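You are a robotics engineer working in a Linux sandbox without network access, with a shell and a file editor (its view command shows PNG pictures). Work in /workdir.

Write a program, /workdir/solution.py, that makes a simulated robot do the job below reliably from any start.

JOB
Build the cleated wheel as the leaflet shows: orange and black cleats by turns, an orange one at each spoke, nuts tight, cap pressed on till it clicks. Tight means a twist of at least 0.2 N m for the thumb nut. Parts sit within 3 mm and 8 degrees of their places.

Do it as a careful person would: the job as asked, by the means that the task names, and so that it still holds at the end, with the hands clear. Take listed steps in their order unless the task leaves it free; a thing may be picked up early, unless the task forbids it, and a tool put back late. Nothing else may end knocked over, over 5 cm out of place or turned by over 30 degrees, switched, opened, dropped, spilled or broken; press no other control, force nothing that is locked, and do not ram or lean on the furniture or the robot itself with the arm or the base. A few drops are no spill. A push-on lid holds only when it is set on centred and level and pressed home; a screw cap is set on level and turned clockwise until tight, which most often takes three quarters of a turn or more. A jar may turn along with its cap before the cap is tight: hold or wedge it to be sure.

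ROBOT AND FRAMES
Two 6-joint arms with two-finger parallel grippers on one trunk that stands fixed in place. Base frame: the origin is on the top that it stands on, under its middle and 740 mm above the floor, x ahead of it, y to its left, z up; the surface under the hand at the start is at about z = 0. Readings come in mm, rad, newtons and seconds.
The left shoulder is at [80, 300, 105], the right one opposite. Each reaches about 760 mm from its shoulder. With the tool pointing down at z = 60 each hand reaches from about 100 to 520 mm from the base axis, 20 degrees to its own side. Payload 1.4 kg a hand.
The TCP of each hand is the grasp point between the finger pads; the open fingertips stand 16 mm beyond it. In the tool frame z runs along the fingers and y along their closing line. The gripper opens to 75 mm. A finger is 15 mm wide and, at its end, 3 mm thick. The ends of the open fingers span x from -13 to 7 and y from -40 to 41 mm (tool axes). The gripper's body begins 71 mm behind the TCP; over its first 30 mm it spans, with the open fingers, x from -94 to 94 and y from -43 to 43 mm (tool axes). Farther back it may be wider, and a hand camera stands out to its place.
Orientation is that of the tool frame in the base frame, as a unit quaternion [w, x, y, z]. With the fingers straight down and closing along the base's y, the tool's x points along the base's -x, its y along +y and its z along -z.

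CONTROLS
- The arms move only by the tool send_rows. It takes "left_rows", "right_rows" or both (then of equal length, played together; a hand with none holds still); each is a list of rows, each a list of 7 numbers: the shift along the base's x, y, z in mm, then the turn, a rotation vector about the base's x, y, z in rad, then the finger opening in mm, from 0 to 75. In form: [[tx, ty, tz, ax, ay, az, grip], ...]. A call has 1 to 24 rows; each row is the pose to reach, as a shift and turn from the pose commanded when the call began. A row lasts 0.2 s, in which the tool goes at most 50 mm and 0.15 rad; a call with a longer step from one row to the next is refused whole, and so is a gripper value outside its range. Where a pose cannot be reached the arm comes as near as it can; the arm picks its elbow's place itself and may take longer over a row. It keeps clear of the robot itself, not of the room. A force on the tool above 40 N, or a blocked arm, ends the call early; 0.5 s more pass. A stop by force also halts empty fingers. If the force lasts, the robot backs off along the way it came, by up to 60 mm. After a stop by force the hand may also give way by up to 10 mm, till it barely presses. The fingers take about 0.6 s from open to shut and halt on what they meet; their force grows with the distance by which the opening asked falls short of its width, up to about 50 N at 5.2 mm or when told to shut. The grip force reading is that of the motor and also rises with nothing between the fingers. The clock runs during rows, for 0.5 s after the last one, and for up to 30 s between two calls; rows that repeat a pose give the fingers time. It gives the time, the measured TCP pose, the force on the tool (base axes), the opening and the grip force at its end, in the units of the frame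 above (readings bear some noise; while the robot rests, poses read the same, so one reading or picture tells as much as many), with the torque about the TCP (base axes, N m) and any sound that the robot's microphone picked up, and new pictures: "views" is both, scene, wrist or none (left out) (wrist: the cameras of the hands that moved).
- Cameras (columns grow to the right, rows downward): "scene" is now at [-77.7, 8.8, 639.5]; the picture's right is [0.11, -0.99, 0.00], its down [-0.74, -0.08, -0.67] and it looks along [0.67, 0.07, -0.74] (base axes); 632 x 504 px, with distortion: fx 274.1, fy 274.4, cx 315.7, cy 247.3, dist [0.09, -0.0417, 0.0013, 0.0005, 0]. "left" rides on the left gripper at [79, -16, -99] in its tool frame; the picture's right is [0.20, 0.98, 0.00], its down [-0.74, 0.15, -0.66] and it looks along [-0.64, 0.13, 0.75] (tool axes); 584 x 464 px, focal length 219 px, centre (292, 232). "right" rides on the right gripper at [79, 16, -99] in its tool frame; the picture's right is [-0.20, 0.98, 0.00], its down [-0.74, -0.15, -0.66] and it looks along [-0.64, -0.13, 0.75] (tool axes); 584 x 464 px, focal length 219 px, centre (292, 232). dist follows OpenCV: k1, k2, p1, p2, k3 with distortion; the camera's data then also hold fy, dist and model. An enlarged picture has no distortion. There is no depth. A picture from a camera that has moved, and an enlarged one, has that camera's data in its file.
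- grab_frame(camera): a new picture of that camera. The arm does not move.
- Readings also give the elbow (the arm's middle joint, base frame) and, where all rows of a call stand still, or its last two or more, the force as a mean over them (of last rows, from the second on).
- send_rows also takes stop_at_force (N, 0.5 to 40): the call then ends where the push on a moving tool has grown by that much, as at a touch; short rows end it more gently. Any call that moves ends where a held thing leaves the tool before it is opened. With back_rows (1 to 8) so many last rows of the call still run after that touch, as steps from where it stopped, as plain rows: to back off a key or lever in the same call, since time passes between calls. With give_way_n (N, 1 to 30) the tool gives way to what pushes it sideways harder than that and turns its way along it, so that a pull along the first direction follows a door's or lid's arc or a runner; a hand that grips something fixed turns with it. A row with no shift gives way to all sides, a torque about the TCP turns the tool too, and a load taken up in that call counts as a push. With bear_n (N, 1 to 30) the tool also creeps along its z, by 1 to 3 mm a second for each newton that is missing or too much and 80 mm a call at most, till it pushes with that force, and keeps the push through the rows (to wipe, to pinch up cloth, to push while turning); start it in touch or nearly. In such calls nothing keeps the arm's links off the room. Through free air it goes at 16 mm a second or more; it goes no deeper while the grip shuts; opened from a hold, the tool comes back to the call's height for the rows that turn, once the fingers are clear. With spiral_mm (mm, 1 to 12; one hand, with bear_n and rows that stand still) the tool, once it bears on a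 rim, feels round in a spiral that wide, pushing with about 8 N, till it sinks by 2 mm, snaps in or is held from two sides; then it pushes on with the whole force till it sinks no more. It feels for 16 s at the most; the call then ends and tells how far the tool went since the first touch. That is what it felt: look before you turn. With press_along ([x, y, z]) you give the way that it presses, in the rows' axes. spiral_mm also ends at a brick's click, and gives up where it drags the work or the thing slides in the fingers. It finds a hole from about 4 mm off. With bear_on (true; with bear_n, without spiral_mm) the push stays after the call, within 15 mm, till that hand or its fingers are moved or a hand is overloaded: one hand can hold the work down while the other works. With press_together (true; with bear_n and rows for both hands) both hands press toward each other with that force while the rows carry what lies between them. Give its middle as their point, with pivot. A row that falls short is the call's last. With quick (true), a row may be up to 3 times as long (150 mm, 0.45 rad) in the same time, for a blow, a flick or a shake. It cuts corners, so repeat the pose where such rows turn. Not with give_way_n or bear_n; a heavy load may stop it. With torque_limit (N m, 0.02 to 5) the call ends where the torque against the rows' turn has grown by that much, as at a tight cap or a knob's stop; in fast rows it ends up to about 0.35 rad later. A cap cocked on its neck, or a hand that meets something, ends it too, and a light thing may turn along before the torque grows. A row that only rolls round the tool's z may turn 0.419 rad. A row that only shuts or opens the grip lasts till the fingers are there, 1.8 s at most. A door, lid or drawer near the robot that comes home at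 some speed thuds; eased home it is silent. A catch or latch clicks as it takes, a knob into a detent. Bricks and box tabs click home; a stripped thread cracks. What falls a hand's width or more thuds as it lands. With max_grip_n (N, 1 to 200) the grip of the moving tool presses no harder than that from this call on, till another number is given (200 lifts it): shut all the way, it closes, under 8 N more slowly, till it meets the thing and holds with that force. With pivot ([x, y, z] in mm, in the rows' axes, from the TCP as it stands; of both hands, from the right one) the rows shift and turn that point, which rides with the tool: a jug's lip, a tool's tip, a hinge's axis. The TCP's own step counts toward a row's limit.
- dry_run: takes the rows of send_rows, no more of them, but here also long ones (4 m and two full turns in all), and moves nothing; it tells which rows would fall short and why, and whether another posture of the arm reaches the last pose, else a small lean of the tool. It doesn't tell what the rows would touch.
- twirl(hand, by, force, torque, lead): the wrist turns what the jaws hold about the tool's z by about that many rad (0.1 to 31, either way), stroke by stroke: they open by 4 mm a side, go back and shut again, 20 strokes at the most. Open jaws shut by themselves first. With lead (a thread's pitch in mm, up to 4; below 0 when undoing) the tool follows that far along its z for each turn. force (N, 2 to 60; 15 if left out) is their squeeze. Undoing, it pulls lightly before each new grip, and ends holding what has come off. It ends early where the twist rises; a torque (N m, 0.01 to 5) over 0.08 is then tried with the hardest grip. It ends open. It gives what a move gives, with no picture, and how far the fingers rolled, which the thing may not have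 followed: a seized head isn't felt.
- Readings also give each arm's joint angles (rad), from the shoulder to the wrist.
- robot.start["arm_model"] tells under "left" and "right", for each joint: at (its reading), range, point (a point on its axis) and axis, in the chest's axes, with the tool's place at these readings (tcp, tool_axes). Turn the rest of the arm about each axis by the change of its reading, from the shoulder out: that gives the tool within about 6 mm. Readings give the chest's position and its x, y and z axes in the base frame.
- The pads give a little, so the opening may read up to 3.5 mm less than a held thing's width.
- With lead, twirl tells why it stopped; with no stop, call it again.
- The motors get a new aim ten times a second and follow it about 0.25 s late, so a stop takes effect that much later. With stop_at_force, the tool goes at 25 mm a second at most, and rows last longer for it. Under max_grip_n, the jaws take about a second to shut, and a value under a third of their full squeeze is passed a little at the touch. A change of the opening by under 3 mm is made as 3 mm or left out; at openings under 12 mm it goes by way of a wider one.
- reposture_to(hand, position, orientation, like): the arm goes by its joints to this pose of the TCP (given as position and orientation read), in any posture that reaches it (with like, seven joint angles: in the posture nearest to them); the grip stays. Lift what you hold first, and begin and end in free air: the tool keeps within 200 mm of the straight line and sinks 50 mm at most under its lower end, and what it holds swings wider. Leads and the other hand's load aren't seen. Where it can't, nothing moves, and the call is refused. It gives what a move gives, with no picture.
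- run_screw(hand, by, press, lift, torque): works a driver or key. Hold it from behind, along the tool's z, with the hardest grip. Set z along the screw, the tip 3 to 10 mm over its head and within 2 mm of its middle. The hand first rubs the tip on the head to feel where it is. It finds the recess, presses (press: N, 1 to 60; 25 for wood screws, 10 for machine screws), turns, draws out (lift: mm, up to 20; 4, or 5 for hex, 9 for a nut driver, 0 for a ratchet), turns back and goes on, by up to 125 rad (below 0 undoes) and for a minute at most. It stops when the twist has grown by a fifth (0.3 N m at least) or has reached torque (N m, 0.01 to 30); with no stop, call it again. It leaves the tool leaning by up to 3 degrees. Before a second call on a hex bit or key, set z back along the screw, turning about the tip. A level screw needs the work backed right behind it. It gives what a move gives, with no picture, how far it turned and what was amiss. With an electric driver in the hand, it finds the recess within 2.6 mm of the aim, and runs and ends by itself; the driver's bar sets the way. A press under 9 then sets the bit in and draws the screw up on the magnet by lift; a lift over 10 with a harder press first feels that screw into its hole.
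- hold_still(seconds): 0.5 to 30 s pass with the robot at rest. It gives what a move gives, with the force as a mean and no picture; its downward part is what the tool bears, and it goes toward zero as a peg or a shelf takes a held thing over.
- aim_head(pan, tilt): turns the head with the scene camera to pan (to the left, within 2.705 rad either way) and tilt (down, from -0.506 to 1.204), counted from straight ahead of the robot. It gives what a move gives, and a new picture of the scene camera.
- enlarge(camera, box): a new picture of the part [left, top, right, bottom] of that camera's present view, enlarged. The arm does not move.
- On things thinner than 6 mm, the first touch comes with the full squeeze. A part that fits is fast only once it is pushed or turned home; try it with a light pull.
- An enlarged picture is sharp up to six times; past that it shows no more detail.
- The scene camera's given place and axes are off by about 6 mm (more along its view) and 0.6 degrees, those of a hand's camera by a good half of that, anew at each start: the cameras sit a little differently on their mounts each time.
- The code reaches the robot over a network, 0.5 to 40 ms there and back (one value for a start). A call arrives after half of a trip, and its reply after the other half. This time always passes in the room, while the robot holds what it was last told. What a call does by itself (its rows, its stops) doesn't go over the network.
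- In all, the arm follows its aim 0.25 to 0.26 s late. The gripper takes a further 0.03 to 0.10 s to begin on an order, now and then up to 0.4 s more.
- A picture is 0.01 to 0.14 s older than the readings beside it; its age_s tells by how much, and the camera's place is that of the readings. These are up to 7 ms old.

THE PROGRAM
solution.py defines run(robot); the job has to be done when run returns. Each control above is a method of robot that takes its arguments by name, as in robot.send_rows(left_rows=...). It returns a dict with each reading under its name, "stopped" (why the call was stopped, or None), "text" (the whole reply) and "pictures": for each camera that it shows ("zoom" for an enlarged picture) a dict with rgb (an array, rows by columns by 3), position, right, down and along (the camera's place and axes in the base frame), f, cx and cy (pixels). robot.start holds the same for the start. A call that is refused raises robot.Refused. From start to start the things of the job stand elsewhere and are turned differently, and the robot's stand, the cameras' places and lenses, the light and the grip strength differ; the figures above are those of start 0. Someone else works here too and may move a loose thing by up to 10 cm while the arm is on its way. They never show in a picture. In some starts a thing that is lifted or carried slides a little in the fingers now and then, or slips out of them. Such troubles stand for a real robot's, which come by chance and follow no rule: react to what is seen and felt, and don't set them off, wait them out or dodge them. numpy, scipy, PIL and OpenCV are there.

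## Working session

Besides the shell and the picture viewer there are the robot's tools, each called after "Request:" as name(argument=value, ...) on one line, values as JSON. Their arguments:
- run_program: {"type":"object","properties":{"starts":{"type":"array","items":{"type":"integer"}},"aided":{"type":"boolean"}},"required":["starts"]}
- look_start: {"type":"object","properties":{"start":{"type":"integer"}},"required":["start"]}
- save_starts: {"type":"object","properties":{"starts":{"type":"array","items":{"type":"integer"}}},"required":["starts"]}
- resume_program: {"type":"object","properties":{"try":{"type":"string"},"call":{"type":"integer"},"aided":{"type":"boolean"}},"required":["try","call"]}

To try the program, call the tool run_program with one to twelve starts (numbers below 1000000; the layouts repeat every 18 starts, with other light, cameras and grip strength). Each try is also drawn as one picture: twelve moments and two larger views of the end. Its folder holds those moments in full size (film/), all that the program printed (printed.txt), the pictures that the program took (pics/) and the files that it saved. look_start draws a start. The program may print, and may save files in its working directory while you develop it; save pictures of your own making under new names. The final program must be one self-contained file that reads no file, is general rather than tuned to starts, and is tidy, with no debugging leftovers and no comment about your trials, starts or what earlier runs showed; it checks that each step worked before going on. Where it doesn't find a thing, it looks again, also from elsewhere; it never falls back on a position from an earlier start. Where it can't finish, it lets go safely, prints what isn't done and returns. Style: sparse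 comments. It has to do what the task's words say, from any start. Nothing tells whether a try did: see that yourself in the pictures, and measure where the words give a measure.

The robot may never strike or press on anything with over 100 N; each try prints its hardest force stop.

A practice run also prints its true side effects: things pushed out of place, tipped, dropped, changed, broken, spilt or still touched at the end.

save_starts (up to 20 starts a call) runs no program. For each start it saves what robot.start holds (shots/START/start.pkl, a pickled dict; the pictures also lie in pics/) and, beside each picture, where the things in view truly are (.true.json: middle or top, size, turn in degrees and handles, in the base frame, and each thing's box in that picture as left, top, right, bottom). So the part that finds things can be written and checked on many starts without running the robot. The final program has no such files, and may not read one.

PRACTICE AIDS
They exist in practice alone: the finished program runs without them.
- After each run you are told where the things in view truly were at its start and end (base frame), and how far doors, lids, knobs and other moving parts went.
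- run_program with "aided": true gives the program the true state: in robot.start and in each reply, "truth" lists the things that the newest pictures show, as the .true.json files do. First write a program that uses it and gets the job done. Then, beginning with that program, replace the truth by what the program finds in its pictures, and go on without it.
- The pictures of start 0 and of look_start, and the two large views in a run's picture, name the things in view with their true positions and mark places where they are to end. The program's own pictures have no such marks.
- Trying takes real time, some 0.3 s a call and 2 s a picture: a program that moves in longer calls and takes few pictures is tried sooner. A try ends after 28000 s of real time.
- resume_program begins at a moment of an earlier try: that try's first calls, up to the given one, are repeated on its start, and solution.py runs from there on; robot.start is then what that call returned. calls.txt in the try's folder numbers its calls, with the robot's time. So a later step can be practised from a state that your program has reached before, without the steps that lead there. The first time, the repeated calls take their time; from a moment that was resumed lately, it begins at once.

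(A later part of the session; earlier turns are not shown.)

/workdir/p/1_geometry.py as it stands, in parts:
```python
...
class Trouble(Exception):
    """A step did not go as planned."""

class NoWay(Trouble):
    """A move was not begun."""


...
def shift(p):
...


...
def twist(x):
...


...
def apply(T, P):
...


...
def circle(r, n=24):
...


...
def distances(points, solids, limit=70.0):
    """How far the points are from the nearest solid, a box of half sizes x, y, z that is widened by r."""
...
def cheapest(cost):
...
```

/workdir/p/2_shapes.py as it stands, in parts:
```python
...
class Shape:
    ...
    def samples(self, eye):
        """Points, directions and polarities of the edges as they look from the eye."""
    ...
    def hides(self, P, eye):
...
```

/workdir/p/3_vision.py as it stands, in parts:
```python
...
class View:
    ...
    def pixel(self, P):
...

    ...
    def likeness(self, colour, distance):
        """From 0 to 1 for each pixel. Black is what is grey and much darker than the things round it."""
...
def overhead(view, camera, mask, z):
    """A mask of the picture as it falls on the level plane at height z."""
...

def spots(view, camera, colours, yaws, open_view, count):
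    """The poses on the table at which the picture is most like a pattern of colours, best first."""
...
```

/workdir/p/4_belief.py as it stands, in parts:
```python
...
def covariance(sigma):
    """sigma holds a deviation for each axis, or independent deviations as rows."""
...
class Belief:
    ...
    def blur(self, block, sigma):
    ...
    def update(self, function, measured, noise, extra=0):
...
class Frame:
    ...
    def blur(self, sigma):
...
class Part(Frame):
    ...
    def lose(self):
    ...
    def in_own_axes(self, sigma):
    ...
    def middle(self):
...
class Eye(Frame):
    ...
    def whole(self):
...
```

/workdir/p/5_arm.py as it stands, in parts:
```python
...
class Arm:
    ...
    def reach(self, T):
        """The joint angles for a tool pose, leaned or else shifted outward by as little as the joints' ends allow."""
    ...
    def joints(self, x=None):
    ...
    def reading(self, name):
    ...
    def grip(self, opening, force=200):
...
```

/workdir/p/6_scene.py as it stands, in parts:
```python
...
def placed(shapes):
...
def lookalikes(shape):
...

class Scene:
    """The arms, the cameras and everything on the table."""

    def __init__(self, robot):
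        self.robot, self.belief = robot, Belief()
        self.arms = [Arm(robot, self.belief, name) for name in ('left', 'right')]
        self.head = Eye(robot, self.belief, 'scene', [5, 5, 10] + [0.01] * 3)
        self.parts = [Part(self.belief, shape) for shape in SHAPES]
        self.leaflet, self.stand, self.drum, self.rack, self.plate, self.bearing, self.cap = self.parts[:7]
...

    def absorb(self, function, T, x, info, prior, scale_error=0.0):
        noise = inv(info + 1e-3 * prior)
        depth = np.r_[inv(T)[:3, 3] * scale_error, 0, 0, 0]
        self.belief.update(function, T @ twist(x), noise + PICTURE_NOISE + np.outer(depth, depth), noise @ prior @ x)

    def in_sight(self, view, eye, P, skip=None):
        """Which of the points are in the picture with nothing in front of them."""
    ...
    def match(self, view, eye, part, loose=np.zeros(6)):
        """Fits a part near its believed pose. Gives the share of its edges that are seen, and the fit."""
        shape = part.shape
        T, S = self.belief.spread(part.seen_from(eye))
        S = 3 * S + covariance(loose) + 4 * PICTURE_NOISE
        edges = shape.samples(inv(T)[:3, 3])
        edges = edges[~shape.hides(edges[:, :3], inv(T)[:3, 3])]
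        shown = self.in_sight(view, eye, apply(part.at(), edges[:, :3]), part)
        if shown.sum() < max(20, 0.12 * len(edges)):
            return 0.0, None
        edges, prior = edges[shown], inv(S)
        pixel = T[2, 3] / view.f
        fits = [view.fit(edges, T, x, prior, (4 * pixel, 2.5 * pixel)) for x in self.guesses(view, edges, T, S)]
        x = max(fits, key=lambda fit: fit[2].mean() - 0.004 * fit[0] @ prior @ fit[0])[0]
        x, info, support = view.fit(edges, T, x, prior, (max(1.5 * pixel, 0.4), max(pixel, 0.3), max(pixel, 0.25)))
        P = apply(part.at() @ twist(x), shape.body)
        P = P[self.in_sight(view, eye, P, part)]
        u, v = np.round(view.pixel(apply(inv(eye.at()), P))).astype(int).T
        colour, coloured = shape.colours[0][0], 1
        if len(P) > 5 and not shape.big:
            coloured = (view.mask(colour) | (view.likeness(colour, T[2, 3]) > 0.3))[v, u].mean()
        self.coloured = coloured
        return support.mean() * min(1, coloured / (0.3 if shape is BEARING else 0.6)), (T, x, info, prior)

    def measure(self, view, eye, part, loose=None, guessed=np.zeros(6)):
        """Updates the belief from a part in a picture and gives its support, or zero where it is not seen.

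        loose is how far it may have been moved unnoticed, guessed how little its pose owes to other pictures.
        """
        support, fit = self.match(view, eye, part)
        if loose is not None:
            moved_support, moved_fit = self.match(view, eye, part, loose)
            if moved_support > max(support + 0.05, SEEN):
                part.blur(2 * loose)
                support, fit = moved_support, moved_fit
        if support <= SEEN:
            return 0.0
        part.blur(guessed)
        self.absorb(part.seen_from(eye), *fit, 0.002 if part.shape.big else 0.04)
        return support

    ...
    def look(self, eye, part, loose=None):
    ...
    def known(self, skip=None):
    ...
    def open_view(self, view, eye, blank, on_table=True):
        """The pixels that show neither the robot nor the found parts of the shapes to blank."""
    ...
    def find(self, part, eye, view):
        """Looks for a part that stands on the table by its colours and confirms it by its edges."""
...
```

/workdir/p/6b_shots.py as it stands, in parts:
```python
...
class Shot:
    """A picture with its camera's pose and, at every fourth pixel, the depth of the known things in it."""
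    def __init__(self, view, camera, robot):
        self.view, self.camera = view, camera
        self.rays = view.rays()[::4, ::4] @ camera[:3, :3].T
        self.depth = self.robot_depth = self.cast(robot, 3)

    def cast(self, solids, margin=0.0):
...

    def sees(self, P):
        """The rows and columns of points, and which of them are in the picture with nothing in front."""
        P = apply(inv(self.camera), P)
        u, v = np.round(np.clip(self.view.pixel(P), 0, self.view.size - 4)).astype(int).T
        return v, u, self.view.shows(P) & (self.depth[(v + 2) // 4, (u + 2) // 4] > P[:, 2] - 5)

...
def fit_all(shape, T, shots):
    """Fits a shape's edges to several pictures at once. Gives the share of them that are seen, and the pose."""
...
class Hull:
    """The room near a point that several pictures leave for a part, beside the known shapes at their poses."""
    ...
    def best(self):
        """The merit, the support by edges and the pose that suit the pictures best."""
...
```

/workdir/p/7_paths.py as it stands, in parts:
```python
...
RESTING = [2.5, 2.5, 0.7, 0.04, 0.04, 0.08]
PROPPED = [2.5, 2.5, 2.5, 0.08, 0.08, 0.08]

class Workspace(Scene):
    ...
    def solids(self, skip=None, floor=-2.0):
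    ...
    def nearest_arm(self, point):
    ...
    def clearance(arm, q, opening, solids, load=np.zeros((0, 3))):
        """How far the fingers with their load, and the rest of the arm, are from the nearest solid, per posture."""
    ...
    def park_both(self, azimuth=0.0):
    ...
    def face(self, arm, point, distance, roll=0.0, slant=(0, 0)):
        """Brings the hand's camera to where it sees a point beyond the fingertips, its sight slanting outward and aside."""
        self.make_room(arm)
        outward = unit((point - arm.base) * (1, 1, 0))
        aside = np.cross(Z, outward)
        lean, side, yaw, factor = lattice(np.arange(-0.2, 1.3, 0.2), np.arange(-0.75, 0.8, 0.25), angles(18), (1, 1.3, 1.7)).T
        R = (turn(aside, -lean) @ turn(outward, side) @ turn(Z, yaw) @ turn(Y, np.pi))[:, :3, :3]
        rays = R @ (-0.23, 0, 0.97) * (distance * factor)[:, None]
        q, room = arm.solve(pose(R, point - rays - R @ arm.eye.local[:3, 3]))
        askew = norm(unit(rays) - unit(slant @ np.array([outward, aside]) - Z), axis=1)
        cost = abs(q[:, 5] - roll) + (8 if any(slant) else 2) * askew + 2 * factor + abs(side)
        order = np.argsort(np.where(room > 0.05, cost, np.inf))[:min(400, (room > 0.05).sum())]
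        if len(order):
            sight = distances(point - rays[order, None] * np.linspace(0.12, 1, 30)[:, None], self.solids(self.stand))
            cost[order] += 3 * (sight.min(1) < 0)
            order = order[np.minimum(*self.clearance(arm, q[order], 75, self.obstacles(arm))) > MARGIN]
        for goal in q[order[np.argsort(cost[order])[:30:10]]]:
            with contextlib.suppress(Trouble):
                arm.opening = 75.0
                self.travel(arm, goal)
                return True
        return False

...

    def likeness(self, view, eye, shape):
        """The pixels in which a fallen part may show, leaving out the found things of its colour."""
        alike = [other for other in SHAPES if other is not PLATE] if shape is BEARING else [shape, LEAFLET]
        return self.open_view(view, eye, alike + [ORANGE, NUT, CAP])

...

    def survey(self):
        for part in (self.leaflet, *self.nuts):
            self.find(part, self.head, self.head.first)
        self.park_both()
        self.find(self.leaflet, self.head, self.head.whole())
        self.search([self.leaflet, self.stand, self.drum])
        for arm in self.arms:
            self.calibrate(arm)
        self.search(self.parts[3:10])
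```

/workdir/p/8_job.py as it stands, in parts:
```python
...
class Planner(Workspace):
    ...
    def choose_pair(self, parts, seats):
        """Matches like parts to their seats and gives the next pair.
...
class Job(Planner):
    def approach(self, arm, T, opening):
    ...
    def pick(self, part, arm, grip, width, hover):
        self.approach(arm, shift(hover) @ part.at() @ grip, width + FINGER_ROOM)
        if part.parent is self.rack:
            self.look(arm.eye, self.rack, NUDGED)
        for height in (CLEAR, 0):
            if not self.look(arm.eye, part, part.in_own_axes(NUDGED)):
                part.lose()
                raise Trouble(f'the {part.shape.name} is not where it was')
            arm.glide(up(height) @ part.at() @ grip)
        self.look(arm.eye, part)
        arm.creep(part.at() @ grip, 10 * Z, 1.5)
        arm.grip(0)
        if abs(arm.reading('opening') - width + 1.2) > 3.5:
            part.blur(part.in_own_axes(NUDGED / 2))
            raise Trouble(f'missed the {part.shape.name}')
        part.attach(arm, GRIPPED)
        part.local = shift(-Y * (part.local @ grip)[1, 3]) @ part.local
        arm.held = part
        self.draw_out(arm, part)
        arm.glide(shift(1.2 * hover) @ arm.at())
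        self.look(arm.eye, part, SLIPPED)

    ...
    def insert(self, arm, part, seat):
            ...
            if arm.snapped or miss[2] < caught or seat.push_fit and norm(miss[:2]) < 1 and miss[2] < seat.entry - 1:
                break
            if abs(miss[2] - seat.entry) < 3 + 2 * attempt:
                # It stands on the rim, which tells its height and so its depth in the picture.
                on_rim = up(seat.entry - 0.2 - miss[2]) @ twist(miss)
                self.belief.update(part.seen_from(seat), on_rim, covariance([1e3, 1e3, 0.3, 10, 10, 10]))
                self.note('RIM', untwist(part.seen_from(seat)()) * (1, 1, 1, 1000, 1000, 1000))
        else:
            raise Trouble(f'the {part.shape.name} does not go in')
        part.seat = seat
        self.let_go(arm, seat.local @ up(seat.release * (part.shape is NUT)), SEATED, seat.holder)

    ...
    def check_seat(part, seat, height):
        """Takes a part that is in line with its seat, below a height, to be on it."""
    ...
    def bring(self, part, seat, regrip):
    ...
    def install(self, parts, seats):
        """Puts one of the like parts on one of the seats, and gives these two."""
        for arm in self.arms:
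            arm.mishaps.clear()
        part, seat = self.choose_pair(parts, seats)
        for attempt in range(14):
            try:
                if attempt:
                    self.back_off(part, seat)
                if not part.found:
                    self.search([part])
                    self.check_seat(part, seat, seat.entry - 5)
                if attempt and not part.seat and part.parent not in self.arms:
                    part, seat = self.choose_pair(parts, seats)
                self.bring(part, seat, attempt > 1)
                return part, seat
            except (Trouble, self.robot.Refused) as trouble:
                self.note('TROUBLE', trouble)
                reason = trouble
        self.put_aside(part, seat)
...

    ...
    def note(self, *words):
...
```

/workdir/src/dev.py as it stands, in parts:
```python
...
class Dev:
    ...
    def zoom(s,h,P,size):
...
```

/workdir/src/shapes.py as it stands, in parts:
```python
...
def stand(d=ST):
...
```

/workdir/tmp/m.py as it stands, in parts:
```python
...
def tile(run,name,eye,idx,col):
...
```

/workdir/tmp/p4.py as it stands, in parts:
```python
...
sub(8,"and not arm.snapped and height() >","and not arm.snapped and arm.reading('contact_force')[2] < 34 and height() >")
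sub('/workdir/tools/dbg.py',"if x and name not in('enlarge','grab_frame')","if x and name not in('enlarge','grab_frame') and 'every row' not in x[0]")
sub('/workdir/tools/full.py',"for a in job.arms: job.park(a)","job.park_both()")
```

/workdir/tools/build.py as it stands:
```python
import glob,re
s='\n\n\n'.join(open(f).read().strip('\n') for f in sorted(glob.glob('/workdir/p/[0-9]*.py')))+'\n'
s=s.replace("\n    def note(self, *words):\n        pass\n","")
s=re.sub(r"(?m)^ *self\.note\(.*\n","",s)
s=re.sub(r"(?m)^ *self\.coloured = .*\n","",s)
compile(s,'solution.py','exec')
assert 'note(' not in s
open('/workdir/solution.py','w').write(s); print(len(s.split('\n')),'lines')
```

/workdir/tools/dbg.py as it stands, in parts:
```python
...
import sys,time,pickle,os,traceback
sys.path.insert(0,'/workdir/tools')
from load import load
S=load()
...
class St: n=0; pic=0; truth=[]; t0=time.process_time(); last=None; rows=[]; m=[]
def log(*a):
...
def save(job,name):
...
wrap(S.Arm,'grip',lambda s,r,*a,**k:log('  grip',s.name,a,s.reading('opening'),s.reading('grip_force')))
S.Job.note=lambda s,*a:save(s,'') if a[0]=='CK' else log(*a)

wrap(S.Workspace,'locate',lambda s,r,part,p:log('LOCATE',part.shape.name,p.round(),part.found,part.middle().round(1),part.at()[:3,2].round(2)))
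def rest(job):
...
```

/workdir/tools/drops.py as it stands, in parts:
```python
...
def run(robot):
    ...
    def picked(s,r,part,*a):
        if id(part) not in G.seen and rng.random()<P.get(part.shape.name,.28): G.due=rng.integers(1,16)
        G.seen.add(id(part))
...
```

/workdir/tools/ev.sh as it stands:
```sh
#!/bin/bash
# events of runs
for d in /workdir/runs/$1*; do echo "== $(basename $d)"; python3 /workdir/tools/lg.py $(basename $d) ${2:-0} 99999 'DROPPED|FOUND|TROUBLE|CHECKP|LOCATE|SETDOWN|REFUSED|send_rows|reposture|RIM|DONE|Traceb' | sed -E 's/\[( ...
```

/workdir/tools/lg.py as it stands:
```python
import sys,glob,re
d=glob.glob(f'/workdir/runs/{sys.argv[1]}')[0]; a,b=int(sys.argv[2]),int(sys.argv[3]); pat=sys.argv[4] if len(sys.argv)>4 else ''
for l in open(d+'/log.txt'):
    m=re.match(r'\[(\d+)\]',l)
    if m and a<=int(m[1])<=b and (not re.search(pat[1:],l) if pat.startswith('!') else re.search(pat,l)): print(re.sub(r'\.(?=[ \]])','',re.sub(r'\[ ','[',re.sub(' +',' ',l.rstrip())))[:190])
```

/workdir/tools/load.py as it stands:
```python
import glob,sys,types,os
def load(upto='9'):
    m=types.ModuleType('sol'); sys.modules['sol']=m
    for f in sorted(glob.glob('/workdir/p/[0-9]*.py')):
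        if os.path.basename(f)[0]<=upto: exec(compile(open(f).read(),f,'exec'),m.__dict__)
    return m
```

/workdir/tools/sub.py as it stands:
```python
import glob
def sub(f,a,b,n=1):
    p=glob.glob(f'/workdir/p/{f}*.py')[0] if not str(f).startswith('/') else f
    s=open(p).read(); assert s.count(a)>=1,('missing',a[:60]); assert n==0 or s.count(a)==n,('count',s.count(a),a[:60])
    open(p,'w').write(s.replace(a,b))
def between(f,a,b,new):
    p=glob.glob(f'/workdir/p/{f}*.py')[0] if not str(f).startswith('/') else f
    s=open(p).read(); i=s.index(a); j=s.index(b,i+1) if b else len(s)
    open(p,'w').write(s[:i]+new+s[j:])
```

```bash
cd /workdir && python3 - <<'E'
import sys; sys.path.insert(0,'/workdir/tools')
from sub import *
between(7,'    def likeness(self, view, eye, shape):','    def survey(self):','''    def shoot(self, eye, point, radius):
        view = eye.zoom(point, radius)
        self.measure(view, eye, self.stand)
        self.measure(view, eye, self.rack, NUDGED)
        balls = [ball for arm in self.arms for ball in zip(*arm.balls(arm.joints(), arm.reading('opening')))]
        return Shot(view, eye.at(), [(shift(at), (0, 0, r, r)) for at, r in balls if norm(at - eye.at()[:3, 3]) > 80])

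    def scan(self, point, radius):
        """Pictures of a place from the head and from all round. Parts that they do not show in place count as lost."""
        arm, shots = self.nearest_arm(point), [self.shoot(self.head, point, radius)]
        for slant in ((0, 0.65), (0.7, 0), (0, -0.65), (-0.3, 0)):
            if self.face(arm, point, 145 + radius, 0, slant):
                shots.append(self.shoot(arm.eye, point, radius))
        for shot in shots:
            shot.depth = np.minimum(shot.depth, shot.cast(placed(self.known())))
        for part in self.parts:
            if part.found and not part.seat and not part.shape.big and norm(part.middle() - point) < radius + 15:
                seen = sum(shot.sees(apply(part.at(), part.shape.body))[2].sum() for shot in shots)
                if seen > 60 and fit_all(part.shape, part.at(), shots)[0] < 0.28:
                    self.note('KNOCKED', part.shape.name, part.middle().round())
                    part.lose()
                    return self.scan(point, radius)
        return shots

    def locate(self, part, point, radius):
        """Finds the pose of a part that lies anyhow within a radius of a point."""
        shots = []
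        for least in (0.15, 0.25):
            shots += self.scan(point, radius)
            merit, support, T = Hull(part.shape, shots, self.known(), point, radius).best()
            self.note('HULL', part.shape, shots, point, radius, merit, support, T)
            if merit < least:
                return
            point, radius = apply(T, part.shape.middle)[0], part.shape.reach + 25
        if support > 0.42:
            part.put(inv(self.stand.at()) @ T, LOCATED, self.stand)
            part.found = True

    def find_fallen(self, part, eye, view, tried):
        shape, camera = BEARING if part.shape is BLACK else part.shape, eye.at()
        colour = shape.colours[0][0]
        pattern = [(colour, 10, np.vstack([circle(shape.reach * share) for share in (0.15, 0.9 if shape.big else 0.4)])),
                   ('not ' + colour, 10, circle(shape.reach + 14))]
        points = []
        for T in spots(view, camera, pattern, [0], self.open_view(view, eye, lookalikes(shape) + [ORANGE, NUT, CAP]), 2):
            ray = np.linspace(T[:3, 3] + 10 * Z, camera[:3, 3], 150)[:100]
            points.append(ray[self.in_sight(view, eye, ray).argmax()])
        for point in points:
            if not part.found and point[2] < 140 and sum(norm(point - other) < 25 for other in tried) < 2:
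                tried.append(point)
                self.locate(part, point, part.shape.reach + 35)

    def search(self, parts):
        """Looks for parts with the head, round where they were lost, and then wherever the table has been seen least."""
        within = (abs(apply(inv(self.table), GRID)[..., :2]) < self.table_half - 40).all(2)
        likely = np.exp(-norm(GRID - (parts[0] if parts[0].lost else self.stand).middle(), axis=2) / 400)
        unseen = likely * within * (np.min([norm(GRID - arm.base, axis=2) for arm in self.arms], 0) < 550)
        unseen[distances(GRID + Z, self.solids(floor=-100)) < 5] = 0
        tried = []
        for azimuth, haunts in [(0, parts[:1]), (1.0, [self.rack, self.stand])] + [(None, [])] * 16:
            if all(part.found for part in parts):
                return
            eyes = [self.head]
            if azimuth is None:
                point = GRID[cheapest(-cv2.GaussianBlur(unseen, (0, 0), 8) * (unseen > 0))]
                unseen[norm(GRID - point, axis=2) < 80] *= 0.3
                arm = self.nearest_arm(point)
                eyes = [arm.eye, self.head] * self.face(arm, point, 280)
            else:
                self.park_both(azimuth)
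            for eye in eyes:
                view = eye.whole()
                unseen *= 1 - 0.7 * overhead(view, eye.at(), self.open_view(view, eye, SHAPES), 10)
                for part in parts:
                    if not part.found and (part.shape.big or not part.lost):
                        self.find(part, eye, view)
                    if not part.found and part.lost:
                        self.find_fallen(part, eye, view, tried)
            for haunt in haunts:
                if parts[0].lost and not parts[0].found:
                    self.locate(parts[0], np.r_[haunt.middle()[:2], 20], 115)
        if not all(part.found for part in parts):
            raise Trouble('cannot find the ' + ', '.join(part.shape.name for part in parts if not part.found))

''')
sub(7,"PROPPED = [2.5, 2.5, 2.5, 0.08, 0.08, 0.08]","LOCATED = [1, 1, 1, 0.03, 0.03, 0.04]")
sub('6b',"self.depth = self.robot_depth = self.cast(robot, 3)","self.depth = self.cast(robot, 3)")
sub(7,"rays = R @ (-0.23, 0, 0.97) *","rays = R @ ((-0.34, 0, 0.94) if any(slant) else (-0.23, 0, 0.97)) *")
sub(8,'''                    self.check_seat(part, seat, seat.entry - 5)
''','''                    self.check_seat(part, seat, seat.entry - 5)
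                    for other in self.parts:
                        with contextlib.suppress(Trouble):
                            self.search([other])
''')
sub('/workdir/tools/dbg.py',"S.Job.note=lambda s,*a:save(s,'') if a[0]=='CK' else log(*a)",'''def hull(job,shape,shots,point,radius,merit,support,T):
    from numpy.linalg import inv
    ims=[]
    for shot in shots[-5:]:
        im=np.ascontiguousarray(np.clip(shot.view.rgb*1.2,0,255).astype('u1'))
        eye=(inv(T)@shot.camera)[:3,3]; e=shape.samples(eye); e=e[~shape.hides(e[:,:3],eye)]
        for p in shot.view.pixel(S.apply(inv(shot.camera)@T,e[:,:3])): cv2.circle(im,tuple(int(v) for v in np.clip(np.round(p*16),-1e6,1e6)),16,(0,255,0),-1,cv2.LINE_AA,4)
        ims.append(cv2.resize(im,(292,232),interpolation=cv2.INTER_AREA))
    os.makedirs('hull',exist_ok=True); cv2.imwrite(f'hull/{St.n}.jpg',np.hstack(ims)[...,::-1])
    log('HULL',shape.name,len(shots),point.round(),radius,f'merit {merit:.2f} sup {support:.2f}',S.apply(T,shape.middle)[0].round())
S.Job.note=lambda s,*a:save(s,'') if a[0]=='CK' else hull(s,*a[1:]) if a[0]=='HULL' else log(*a)''')
sub('/workdir/tools/dbg.py',"lambda s,r,part,p:log('LOCATE'","lambda s,r,part,p,radius:log('LOCATE'")
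E
python3 tools/lg.py 055_start23 0 9999 'TROUBLE|DROPPED|PLAN|CHECKP' | sed -n 1,60p | cut -c1-70 | paste - - | column -t -s$'\t'
```

```text
bash: column: command not found
```

```bash
cd /workdir && python3 - <<'E'
import sys; sys.path.insert(0,'/workdir/tools')
from sub import *
sub('6b',"self.depth = self.cast(robot, 3)","self.depth = self.robot_depth = self.cast(robot, 3)")
sub('6b',"    def sees(self",'''    def furnish(self, known):
        self.depth = np.minimum(self.robot_depth, self.cast(placed(known)))

    def sees(self''')
sub(7,'''        for shot in shots:
            shot.depth = np.minimum(shot.depth, shot.cast(placed(self.known())))
''','''        for shot in shots:
            shot.furnish(self.known())
''')
sub(7,"                    return self.scan(point, radius)\n","")
sub(7,'''            shots += self.scan(point, radius)
''','''            shots += self.scan(point, radius)
            for shot in shots:
                shot.furnish(self.known())
''')
sub(8,'''                    for other in self.parts:
                        with contextlib.suppress(Trouble):
                            self.search([other])
''','''                    for knocked in self.parts:
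                        if not knocked.found and not knocked.done:
                            self.locate(knocked, knocked.middle(), 90)
''')
sub('6_','''    def absorb(self, function, T, x, info, prior, scale_error=0.0):
        noise = inv(info + 1e-3 * prior)
        depth = np.r_[inv(T)[:3, 3] * scale_error, 0, 0, 0]
        self.belief.update(function, T @ twist(x), noise + PICTURE_NOISE + np.outer(depth, depth), noise @ prior @ x)
''','''    def absorb(self, function, T, x, info, prior, shape=FINGER):
        noise = inv(info + 1e-3 * prior)
        self.belief.update(function, T @ twist(x), noise + PICTURE_NOISE + depth_doubt(shape, T), noise @ prior @ x)
''')
sub('6_',"*fit, 0.002 if part.shape.big else 0.04)","*fit, part.shape)")
sub('6_','''class Scene:''','''def depth_doubt(shape, T):
    """A small part looks a little larger or smaller with the light, and so nearer or farther."""
    return covariance(np.r_[inv(T)[:3, 3] * (0.002 if shape.big else 0.04), 0, 0, 0][None])


class Scene:''')
sub('6_',"S = 3 * S + covariance(loose) + 4 * PICTURE_NOISE","S = 3 * S + covariance(loose) + 4 * PICTURE_NOISE + depth_doubt(shape, T) / 2")
sub('6_','''        x, info, support = view.fit(edges, T, x, prior, (max(1.5 * pixel, 0.4), max(pixel, 0.3), max(pixel, 0.25)))
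''','''        finest = max(pixel, 0.45 * (part.lost and part.parent not in self.arms))
        x, info, support = view.fit(edges, T, x, prior, np.maximum((1.5 * finest, finest, finest), (0.4, 0.3, 0.25)))
''')
sub(8,'''        self.approach(arm, shift(hover) @ part.at() @ grip, width + FINGER_ROOM)
''','''        rooms = FINGER_ROOM - np.array([0, 3, 6])
        gaps = self.clearance(arm, np.tile(arm.reach(part.at() @ grip), (3, 1)), width + rooms, self.solids(part, -100))[0]
        self.approach(arm, shift(hover) @ part.at() @ grip, width + rooms[np.minimum(gaps, 2).argmax()])
''')
sub(8,"            if not self.look(arm.eye, part, part.in_own_axes(NUDGED)):\n","            if not self.look(arm.eye, part, part.in_own_axes(NUDGED)) and not (part.lost and len(arm.mishaps) > 2):\n")
sub(8,"            part.blur(part.in_own_axes(NUDGED / 2))\n","            part.lose()\n")
sub(8,"        arm.grip(0)\n        if abs(arm.reading('opening') - width","        arm.grip(0)\n        self.note('PICK', width, gaps, arm.reading('opening'))\n        if abs(arm.reading('opening') - width")
sub(1,'''class NoWay(Trouble):''','''class Misfit(Trouble):
    """A part did not go in as it is held."""


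class NoWay(Trouble):''')
sub(8,"raise Trouble(f'the {part.shape.name} does not go in')","raise Misfit(f'the {part.shape.name} does not go in')")
sub(8,"self.bring(part, seat, attempt > 1)","self.bring(part, seat, attempt > 1 or isinstance(reason, Misfit))")
sub(8,'''        part, seat = self.choose_pair(parts, seats)
        for attempt''','''        (part, seat), reason = self.choose_pair(parts, seats), None
        for attempt''')
sub('/workdir/tools/drops.py',"P.get(part.shape.name,.28)","P.get(part.shape.name,.33)")
E
python3 tools/build.py; cp tools/drops.py solution.py; python3 tools/lg.py 055_start19 0 9999 'force|TROUBLE|DROPPED' | cut -c1-200 | head -20
```

```text
2047 lines
[172] DROPPED orange cleat [361 -164 125]
[172] TROUBLE dropped
[210] TROUBLE the orange cleat is not where it was
[374] TROUBLE the orange cleat is not where it was
[457] TROUBLE the right arm stopped: stopped in row 5 (right hand): the held thing left the tool; the commanded pose is now the measured one
[903] TROUBLE the right arm stopped: stopped in row 13 (right hand): the held thing left the tool; the commanded pose is now the measured one
[1180] TROUBLE cannot find the black cleat
[1550] TROUBLE the black cleat is not in its place
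[1552] TROUBLE SKIPPED black cleat
[2118] send_rows ['stopped in row 3 (right hand): the force on the tool passed its limit at 40 N (the readings are from after the stop); the commanded pose is now the measured one'] stopped 
[2119] TROUBLE the right arm stopped: stopped in row 3 (right hand): the force on the tool passed its limit at 40 N (the readings are from after the stop); the commanded pose is now the meas
```

```bash
cd /workdir && python3 tools/lg.py 055_start19 2098 2121 '!match' | cut -c1-150 | tail -32
```

```text
[2100] move right 1 [278 -76 125] err [-0.2 0.3 5.4] [1 -6 -15 14 -0 -1] F [0.6 -1.8 12 ]
[2100] SINK 6 9.5 [0.6 -1.8 12 ] 8
[2101] move right 1 [278 -76 124] err [-0.1 -0.5 5.3] [-2 -9 -11 12 -0 -1] F [-0.9 -1.3 11.3]
[2101] SINK 9 8.8 [-0.9 -1.3 11.3] 8
[2102] move right 1 [278 -76 123] err [-0.8 0.1 5.7] [2 -12 -10 11 -0 -1] F [0.9 -0.3 17.1]
[2102] SINK 12 8.5 [0.9 -0.3 17.1] 8
[2103] move right 1 [278 -76 123] err [-0.4 -0.6 5.7] [-1 -11 -11 13 -0 -1] F [-1.2 -0.7 20.6]
[2103] SINK 15 8.2 [-1.2 -0.7 20.6] 8
[2104] move right 1 [278 -76 123] err [-1.8 -0.7 4.4] [2 -9 -7 14 -0 0] F [1 -1.4 22.1]
[2104] SINK 18 6.6 [1 -1.4 22.1] 8
[2105] move right 1 [278 -76 121] err [-2 -1.2 1.9] [2 -4 -4 13 1 1] F [-1.1 -0.6 22.8]
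[2105] SINK 21 2.5 [-1.1 -0.6 22.8] 8
[2106] move right 1 [278 -76 117] err [-2 -1 3.7] [1 -1 -14 23 -0 1] F [-1.1 -0.3 24.7]
[2106] SINK 21 0.1 [-1.1 -0.3 24.7] 8
[2107] move right 1 [278 -76 115] err [-2 -1.5 5.4] [-0 -3 -19 29 -0 -3] F [0.3 -0.5 29.1]
[2107] SINK 24 -0.5 [0.3 -0.5 29.1] 8
[2109] move right 1 [278 -76 114] err [-2.6 -0.4 5.6] [0 -7 -13 24 -7 9] F [0.1 -0.1 26.4]
[2109] SINK 24 -1.0 [0.1 -0.1 26.4] 7
[2111] move right 1 [278 -76 114] err [-2.9 -0.7 5.6] [0 -8 -12 25 -7 10] F [-0.3 1 31.7]
[2111] SINK 27 -1.3 [-0.3 1 31.7] 7
[2113] move right 1 [278 -76 113] err [-2.2 -3.3 5.3] [1 -15 -7 20 10 -10] F [1.2 -2.9 30.5]
[2113] SINK 27 -2.1 [1.2 -2.9 30.5] 6
[2115] move right 1 [278 -75 113] err [-3.7 0.4 4.7] [3 -5 -11 24 -10 13] F [-1.1 -1.2 28.7]
[2115] SINK 27 -3.4 [-1.1 -1.2 28.7] 5
[2115] SINK 27 -3.4 [-1.1 -1.2 28.7] 4
[2117] move right 1 [278 -75 111] err [-3.9 0.1 5.5] [2 -7 -12 26 -10 11] F [-1 1 30.1]
[2117] SINK 27 -4.0 [-1 1 30.1] 3
[2117] SINK 27 -4.0 [-1 1 30.1] 2
[2118] send_rows ['stopped in row 3 (right hand): the force on the tool passed its limit at 40 N (the readings are from after the stop); the commanded
[2119] TROUBLE the right arm stopped: stopped in row 3 (right hand): the force on the tool passed its limit at 40 N (the readings are from after the s
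[2120] grip right (np.float64(33.8),) 33.7 0.1
[2121] move right 6 [273 -69 172] err [-0.6 -0 0 ] [1 -2 2 -1 0 -0] F [-1.9 -1 0 ]
```

Request:
run_program(starts=[16,19,20,23], aided=true)

```text
start 16: the program ran to its end; ended at 591 s after 518 calls; force stops 0; side effects: none; picture: runs/057_start16/film.png
truly, at the start (base frame, mm): wheel drum middle [274.0, 223.0, 23.0], turned -103.0 degrees; tall cleat middle [236.0, -192.0, 27.0], turned -90.0 degrees; low cleat middle [236.0, -292.0, 27.0], turned -90.0 degrees; tall cleat middle [236.0, -242.0, 27.0], turned -90.0 degrees; low cleat middle [236.0, -342.0, 27.0], turned -90.0 degrees; tall cleat middle [286.0, -192.0, 27.0], turned -90.0 degrees; low cleat middle [286.0, -292.0, 27.0], turned -90.0 degrees; tall cleat middle [286.0, -242.0, 27.0], turned -90.0 degrees; low cleat middle [286.0, -342.0, 27.0], turned -90.0 degrees; tall cleat middle [336.0, -192.0, 27.0], turned -90.0 degrees; low cleat middle [336.0, -292.0, 27.0], turned -90.0 degrees; tall cleat middle [336.0, -242.0, 27.0], turned -90.0 degrees; low cleat middle [336.0, -342.0, 27.0], turned -90.0 degrees; clamp plate middle [254.0, 463.0, 8.0], turned -80.0 degrees; flanged bearing middle [309.0, 340.0, 11.0], turned -96.0 degrees; thumb nut middle [282.0, -443.0, 13.0], turned -106.0 degrees
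truly, at the end (base frame, mm): wheel drum middle [275.0, -75.0, 58.0], turned -90.0 degrees; tall cleat middle [314.0, -7.0, 58.0], turned 60.0 degrees; low cleat middle [236.0, -292.0, 27.0], turned -90.0 degrees; tall cleat middle [236.0, -143.0, 58.0], turned -120.0 degrees; low cleat middle [236.0, -342.0, 27.0], turned -90.0 degrees; tall cleat middle [315.0, -235.0, 16.0], turned -178.0 degrees; low cleat middle [286.0, -292.0, 27.0], turned -90.0 degrees; tall cleat middle [236.0, -7.0, 58.0], turned 120.0 degrees; low cleat middle [286.0, -342.0, 27.0], turned -90.0 degrees; tall cleat middle [197.0, -75.0, 58.0], turned -180.0 degrees; low cleat middle [336.0, -292.0, 27.0], turned -90.0 degrees; low cleat middle [336.0, -342.0, 27.0], turned -90.0 degrees; clamp plate middle [254.0, 463.0, 8.0], turned -80.0 degrees; flanged bearing middle [309.0, 340.0, 11.0], turned -96.0 degrees; thumb nut middle [211.0, -439.0, 13.0], turned -60.0 degrees; thumb nut middle [282.0, -443.0, 13.0], turned -106.0 degrees
^^^^^^^^^^^^^^^^^^^^^^^^^^^^^^^^^^^^^^^^^^^^^^^^^^^^^^^^^^^^^^^^^^^^^^^^^^^^^^^^^^^^^^^^^^
  File "/workdir/p/8_job.py", line 98, in admitted
    raise Trouble(f'no way to get at the {part.shape.name}')
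sol.Trouble: no way to get at the orange cleat

start 19: the program ran to its end; ended at 328 s after 276 calls; force stops 0; side effects: none; picture: runs/057_start19/film.png
truly, at the start (base frame, mm): wheel drum middle [271.0, 209.0, 23.0], turned -109.0 degrees; tall cleat middle [258.0, -215.0, 27.0], turned -72.0 degrees; low cleat middle [290.0, -310.0, 27.0], turned -72.0 degrees; tall cleat middle [274.0, -263.0, 27.0], turned -72.0 degrees; low cleat middle [305.0, -358.0, 27.0], turned -72.0 degrees; tall cleat middle [306.0, -200.0, 27.0], turned -72.0 degrees; low cleat middle [337.0, -295.0, 27.0], turned -72.0 degrees; tall cleat middle [321.0, -247.0, 27.0], turned -72.0 degrees; low cleat middle [353.0, -342.0, 27.0], turned -72.0 degrees; tall cleat middle [353.0, -184.0, 27.0], turned -72.0 degrees; low cleat middle [385.0, -279.0, 27.0], turned -72.0 degrees; tall cleat middle [369.0, -232.0, 27.0], turned -72.0 degrees; low cleat middle [400.0, -327.0, 27.0], turned -72.0 degrees; clamp plate middle [242.0, 463.0, 8.0], turned -130.0 degrees; flanged bearing middle [413.0, 319.0, 11.0], turned -72.0 degrees; thumb nut middle [319.0, -419.0, 13.0], turned -87.0 degrees
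truly, at the end (base frame, mm): wheel drum middle [275.0, -76.0, 58.0], turned -90.0 degrees; tall cleat middle [353.0, -76.0, 58.0], turned -1.0 degrees; low cleat middle [289.0, -311.0, 27.0], turned -72.0 degrees; tall cleat middle [363.0, -143.0, 12.0], turned 125.0 degrees; low cleat middle [305.0, -358.0, 27.0], turned -72.0 degrees; tall cleat middle [235.0, -143.0, 58.0], turned -120.0 degrees; low cleat middle [337.0, -295.0, 27.0], turned -72.0 degrees; tall cleat middle [321.0, -247.0, 27.0], turned -72.0 degrees; low cleat middle [353.0, -342.0, 27.0], turned -72.0 degrees; tall cleat middle [353.0, -184.0, 27.0], turned -72.0 degrees; low cleat middle [384.0, -279.0, 27.0], turned -72.0 degrees; tall cleat middle [369.0, -232.0, 27.0], turned -72.0 degrees; low cleat middle [400.0, -327.0, 27.0], turned -72.0 degrees; clamp plate middle [242.0, 463.0, 8.0], turned -130.0 degrees; flanged bearing middle [413.0, 319.0, 11.0], turned -72.0 degrees; thumb nut middle [319.0, -419.0, 13.0], turned -87.0 degrees
^^^^^^^^^^^^^^^^^^^^^^^^^^^^^^^^^^^^^^^^^^^^^^^^^^^^^^^^^^^^^^^^^^^^^^^^^^^^^^^^^^^^^^^^^^
  File "/workdir/p/8_job.py", line 98, in admitted
    raise Trouble(f'no way to get at the {part.shape.name}')
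sol.Trouble: no way to get at the orange cleat

start 20: the program ran to its end; ended at 1000 s after 887 calls; force stops 0; side effects: none; picture: runs/057_start20/film.png
truly, at the start (base frame, mm): wheel drum middle [235.0, 202.0, 23.0], turned -102.0 degrees; tall cleat middle [243.0, -193.0, 27.0], turned -85.0 degrees; low cleat middle [251.0, -292.0, 27.0], turned -85.0 degrees; tall cleat middle [247.0, -243.0, 27.0], turned -85.0 degrees; low cleat middle [255.0, -342.0, 27.0], turned -85.0 degrees; tall cleat middle [293.0, -189.0, 27.0], turned -85.0 degrees; low cleat middle [301.0, -288.0, 27.0], turned -85.0 degrees; tall cleat middle [297.0, -239.0, 27.0], turned -85.0 degrees; low cleat middle [305.0, -338.0, 27.0], turned -85.0 degrees; tall cleat middle [343.0, -185.0, 27.0], turned -85.0 degrees; low cleat middle [351.0, -284.0, 27.0], turned -85.0 degrees; tall cleat middle [347.0, -235.0, 27.0], turned -85.0 degrees; low cleat middle [355.0, -334.0, 27.0], turned -85.0 degrees; clamp plate middle [286.0, 397.0, 8.0], turned -84.0 degrees; flanged bearing middle [488.0, 246.0, 11.0], turned -71.0 degrees; thumb nut middle [162.0, -315.0, 13.0], turned -87.0 degrees
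truly, at the end (base frame, mm): wheel drum middle [275.0, -75.0, 58.0], turned -90.0 degrees; tall cleat middle [314.0, -143.0, 58.0], turned -61.0 degrees; low cleat middle [209.0, -38.0, 58.0], turned 150.0 degrees; tall cleat middle [353.0, -75.0, 58.0], turned 0.0 degrees; low cleat middle [339.0, -37.0, 58.0], turned 30.0 degrees; tall cleat middle [236.0, -143.0, 58.0], turned -121.0 degrees; low cleat middle [300.0, -288.0, 27.0], turned -86.0 degrees; tall cleat middle [236.0, -7.0, 58.0], turned 120.0 degrees; low cleat middle [275.0, 0.0, 58.0], turned 88.0 degrees; tall cleat middle [314.0, -7.0, 58.0], turned 59.0 degrees; low cleat middle [340.0, -113.0, 58.0], turned -30.0 degrees; tall cleat middle [197.0, -75.0, 58.0], turned -180.0 degrees; low cleat middle [366.0, -307.0, 13.0], turned 161.0 degrees; clamp plate middle [286.0, 397.0, 8.0], turned -84.0 degrees; flanged bearing middle [488.0, 246.0, 11.0], turned -71.0 degrees; thumb nut middle [162.0, -315.0, 13.0], turned -87.0 degrees
~^^^^^^^^^^^^^^^^^^^^^^^^^^^^^^^^^^^^^^^^^^^^^^^^^^^^^^^^^^^^^^^^^^^^^^^^^^^^^^^^^^^^^^^^^^
  File "/workdir/p/8_job.py", line 98, in admitted
    raise Trouble(f'no way to get at the {part.shape.name}')
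sol.Trouble: no way to get at the black cleat

start 23: the program ran to its end; ended at 493 s after 448 calls; force stops 0; side effects: none; picture: runs/057_start23/film.png
truly, at the start (base frame, mm): wheel drum middle [120.0, -107.0, 23.0], turned -15.0 degrees; tall cleat middle [413.0, -284.0, 27.0], turned -62.0 degrees; low cleat middle [460.0, -372.0, 27.0], turned -62.0 degrees; tall cleat middle [436.0, -328.0, 27.0], turned -62.0 degrees; low cleat middle [484.0, -416.0, 27.0], turned -62.0 degrees; tall cleat middle [457.0, -260.0, 27.0], turned -62.0 degrees; low cleat middle [504.0, -348.0, 27.0], turned -62.0 degrees; tall cleat middle [480.0, -304.0, 27.0], turned -62.0 degrees; low cleat middle [528.0, -392.0, 27.0], turned -62.0 degrees; tall cleat middle [501.0, -237.0, 27.0], turned -62.0 degrees; low cleat middle [548.0, -325.0, 27.0], turned -62.0 degrees; tall cleat middle [524.0, -281.0, 27.0], turned -62.0 degrees; low cleat middle [572.0, -369.0, 27.0], turned -62.0 degrees; clamp plate middle [-72.0, 185.0, 8.0], turned -53.0 degrees; flanged bearing middle [45.0, 103.0, 11.0], turned -65.0 degrees; thumb nut middle [546.0, -497.0, 13.0], turned -46.0 degrees
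truly, at the end (base frame, mm): wheel drum middle [318.0, -212.0, 58.0], turned -45.0 degrees; tall cleat middle [339.0, -287.0, 58.0], turned -74.0 degrees; low cleat middle [460.0, -372.0, 27.0], turned -62.0 degrees; tall cleat middle [394.0, -231.0, 58.0], turned -14.0 degrees; low cleat middle [484.0, -416.0, 27.0], turned -62.0 degrees; tall cleat middle [374.0, -156.0, 58.0], turned 44.0 degrees; low cleat middle [508.0, -357.0, 21.0], turned -62.0 degrees; tall cleat middle [517.0, -306.0, 16.0], turned -25.0 degrees; low cleat middle [528.0, -392.0, 27.0], turned -62.0 degrees; tall cleat middle [242.0, -191.0, 58.0], turned 165.0 degrees; low cleat middle [548.0, -325.0, 27.0], turned -62.0 degrees; tall cleat middle [524.0, -281.0, 27.0], turned -62.0 degrees; low cleat middle [572.0, -369.0, 27.0], turned -62.0 degrees; clamp plate middle [-72.0, 185.0, 8.0], turned -53.0 degrees; flanged bearing middle [45.0, 103.0, 11.0], turned -65.0 degrees; thumb nut middle [546.0, -497.0, 13.0], turned -46.0 degrees
^^^^^^^^^^^^^^^^^^^^^^^^^^^^^^^^^^^^^^^^^^^^^^^^^^^^^^^^^^^^^^^^^^^^^^^^^^^^^^^^^^^^^^^^^^
  File "/workdir/p/8_job.py", line 98, in admitted
    raise Trouble(f'no way to get at the {part.shape.name}')
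sol.Trouble: no way to get at the orange cleat
```

```bash
cd /workdir; sed -i "s/'DROPPED|FOUND|TROUBLE|CHECKP|LOCATE|/'DROPPED|FOUND|TROUBLE|CHECKP|KNOCK|LOCATE.*False|/; s/| cut -c1-110 |/| sed -E 's\/ cleat\/\/; s\/.*TROUBLE dropped\/\/' | grep . | uniq -f1 -c | sed -E 's\/^ *1 \/\/; s\/^ +\/x\/' | cut -c1-110 |/" tools/ev.sh; sed -i 's/CHECKPOINT.\*\/\\1\//CHECKPOINT.*\/. \\1\//' tools/ev.sh; tools/ev.sh 057 0 900
```

```text
== 057_start16
. 97;. 142;[159] send_rows ['heard: thud'] None;[159] DROPPED orange [329 -140 142];[181] KNOCKED orange [335 -192 26];[196] FOUND [384.7 -190.6 12.7] err [0.7 0.4 0.7];[210] KNOCKED orange [285 -242 26];. 287;[300] SETDOWN;[351] RIM;. 371;[390] DROPPED orange [317 -148 124];[429] FOUND [384.1 -197.8 6.1] err [1.1 0.2 0.1];. 476;. 518;x14 [518] TROUBLE no way to get at the orange;[518] Traceback (most recent call last):;

== 057_start19
. 119;. 159;[175] DROPPED orange [362 -164 125];[198] KNOCKED orange [306 -199 26];[212] FOUND [299.6 -200.9 27.6] err [0.6 0.1 -0.4];. 276;x14 [276] TROUBLE no way to get at the orange;[276] Traceback (most recent call last):;

== 057_start20
. 91;. 132;[154] DROPPED orange [286 -216 106];[191] FOUND [267.2 -262.6 13.5] err [0.2 0.4 -0.5];[213] SETDOWN;[254] RIM;. 267;. 317;[334] DROPPED orange [235 -141 122];[343] TROUBLE the orange is not in its place;[386] FOUND [188.6 -161.9 6.2] err [0.6 0.1 0.2];. 440;. 477;. 514;. 581;. 620;. 654;[671] send_rows ['heard: thud'] None;[671] DROPPED black [236 -253 186];[693] LOCATE black [288 404 10] False [235.5 -252.4 186.2] [-0.25 -0.09 0.97];[708] LOCATE black [256 348 10] False [235.5 -252.4 186.2] [-0.25 -0.09 0.97];[743] FOUND [271.5 -272 10.8] err [-0.5 -0 -0.2];[757] SETDOWN;. 815;[835] DROPPED black [334 -235 120];[856] LOCATE black [292 404 10]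 False [334.6 -234.5 122 ] [-0.03 -0.02 1 ];[887] FOUND [366.9 -307.8 13.1] err [0.9 -0.8 0.1];x13 [887] TROUBLE no way to get at the black;[887] Traceback (most recent call last):;

== 057_start23
. 95;. 132;[148] send_rows ['heard: thud'] None;[148] DROPPED orange [385 -243 170];[188] FOUND [435.8 -217.3 6.1] err [-2.2 -0.3 0.1];[203] SETDOWN;. 260;. 297;x2 [340] RIM;. 366;[382] DROPPED orange [456 -271 103];[403] KNOCKED black [503 -348 26];[418] FOUND [515.6 -305.6 16 ] err [-1.4 0.4 -0 ];x13 [446] TROUBLE no way to get at the orange;[448] Traceback (most recent call last):;
```

```bash
cd /workdir && grep -h HULL runs/057_start16/log.txt runs/057_start19/log.txt | cut -c1-120; python3 tools/mont.py tmp/a.png 1 0.9 runs/057_start16/hull/$(grep HULL runs/057_start16/log.txt | grep '31[4-6]\. -23' | tail -1 | sed -E 's/\[([0-9]+).*/\1/').jpg runs/057_start19/hull/$(ls runs/057_start19/hull | tail -1) runs/057_start20/hull/886.jpg runs/057_start23/hull/417.jpg
```

```text
[181] HULL orange cleat 5 [ 388. -196.   10.] 61 merit 0.65 sup 0.66 [ 385. -191.   13.]
[195] HULL orange cleat 10 [ 385. -191.   13.] 51 merit 0.67 sup 0.69 [ 385. -191.   13.]
[210] HULL orange cleat 5 [ 335. -192.   26.] 90 merit 0.68 sup 0.69 [ 275. -246.   19.]
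[223] HULL orange cleat 10 [ 275. -246.   19.] 51 merit 0.71 sup 0.72 [ 275. -246.   19.]
[238] HULL orange cleat 5 [ 285. -242.   26.] 90 merit 0.58 sup 0.64 [ 316. -234.   16.]
[252] HULL orange cleat 10 [ 316. -234.   16.] 51 merit 0.63 sup 0.69 [ 316. -234.   16.]
[415] HULL orange cleat 5 [ 384. -204.   10.] 61 merit 0.68 sup 0.69 [ 384. -198.    6.]
[428] HULL orange cleat 10 [ 384. -198.    6.] 51 merit 0.71 sup 0.72 [ 384. -198.    6.]
[198] HULL orange cleat 5 [ 362. -162.   20.] 115 merit 0.67 sup 0.69 [ 300. -201.   28.]
[211] HULL orange cleat 10 [ 300. -201.   28.] 51 merit 0.69 sup 0.73 [ 300. -201.   28.]
[226] HULL orange cleat 5 [ 306. -199.   26.] 90 merit 0.39 sup 0.62 [ 364. -143.   12.]
[240] HULL orange cleat 10 [ 364. -143.   12.] 51 merit 0.50 sup 0.68 [ 364. -143.   12.]
```

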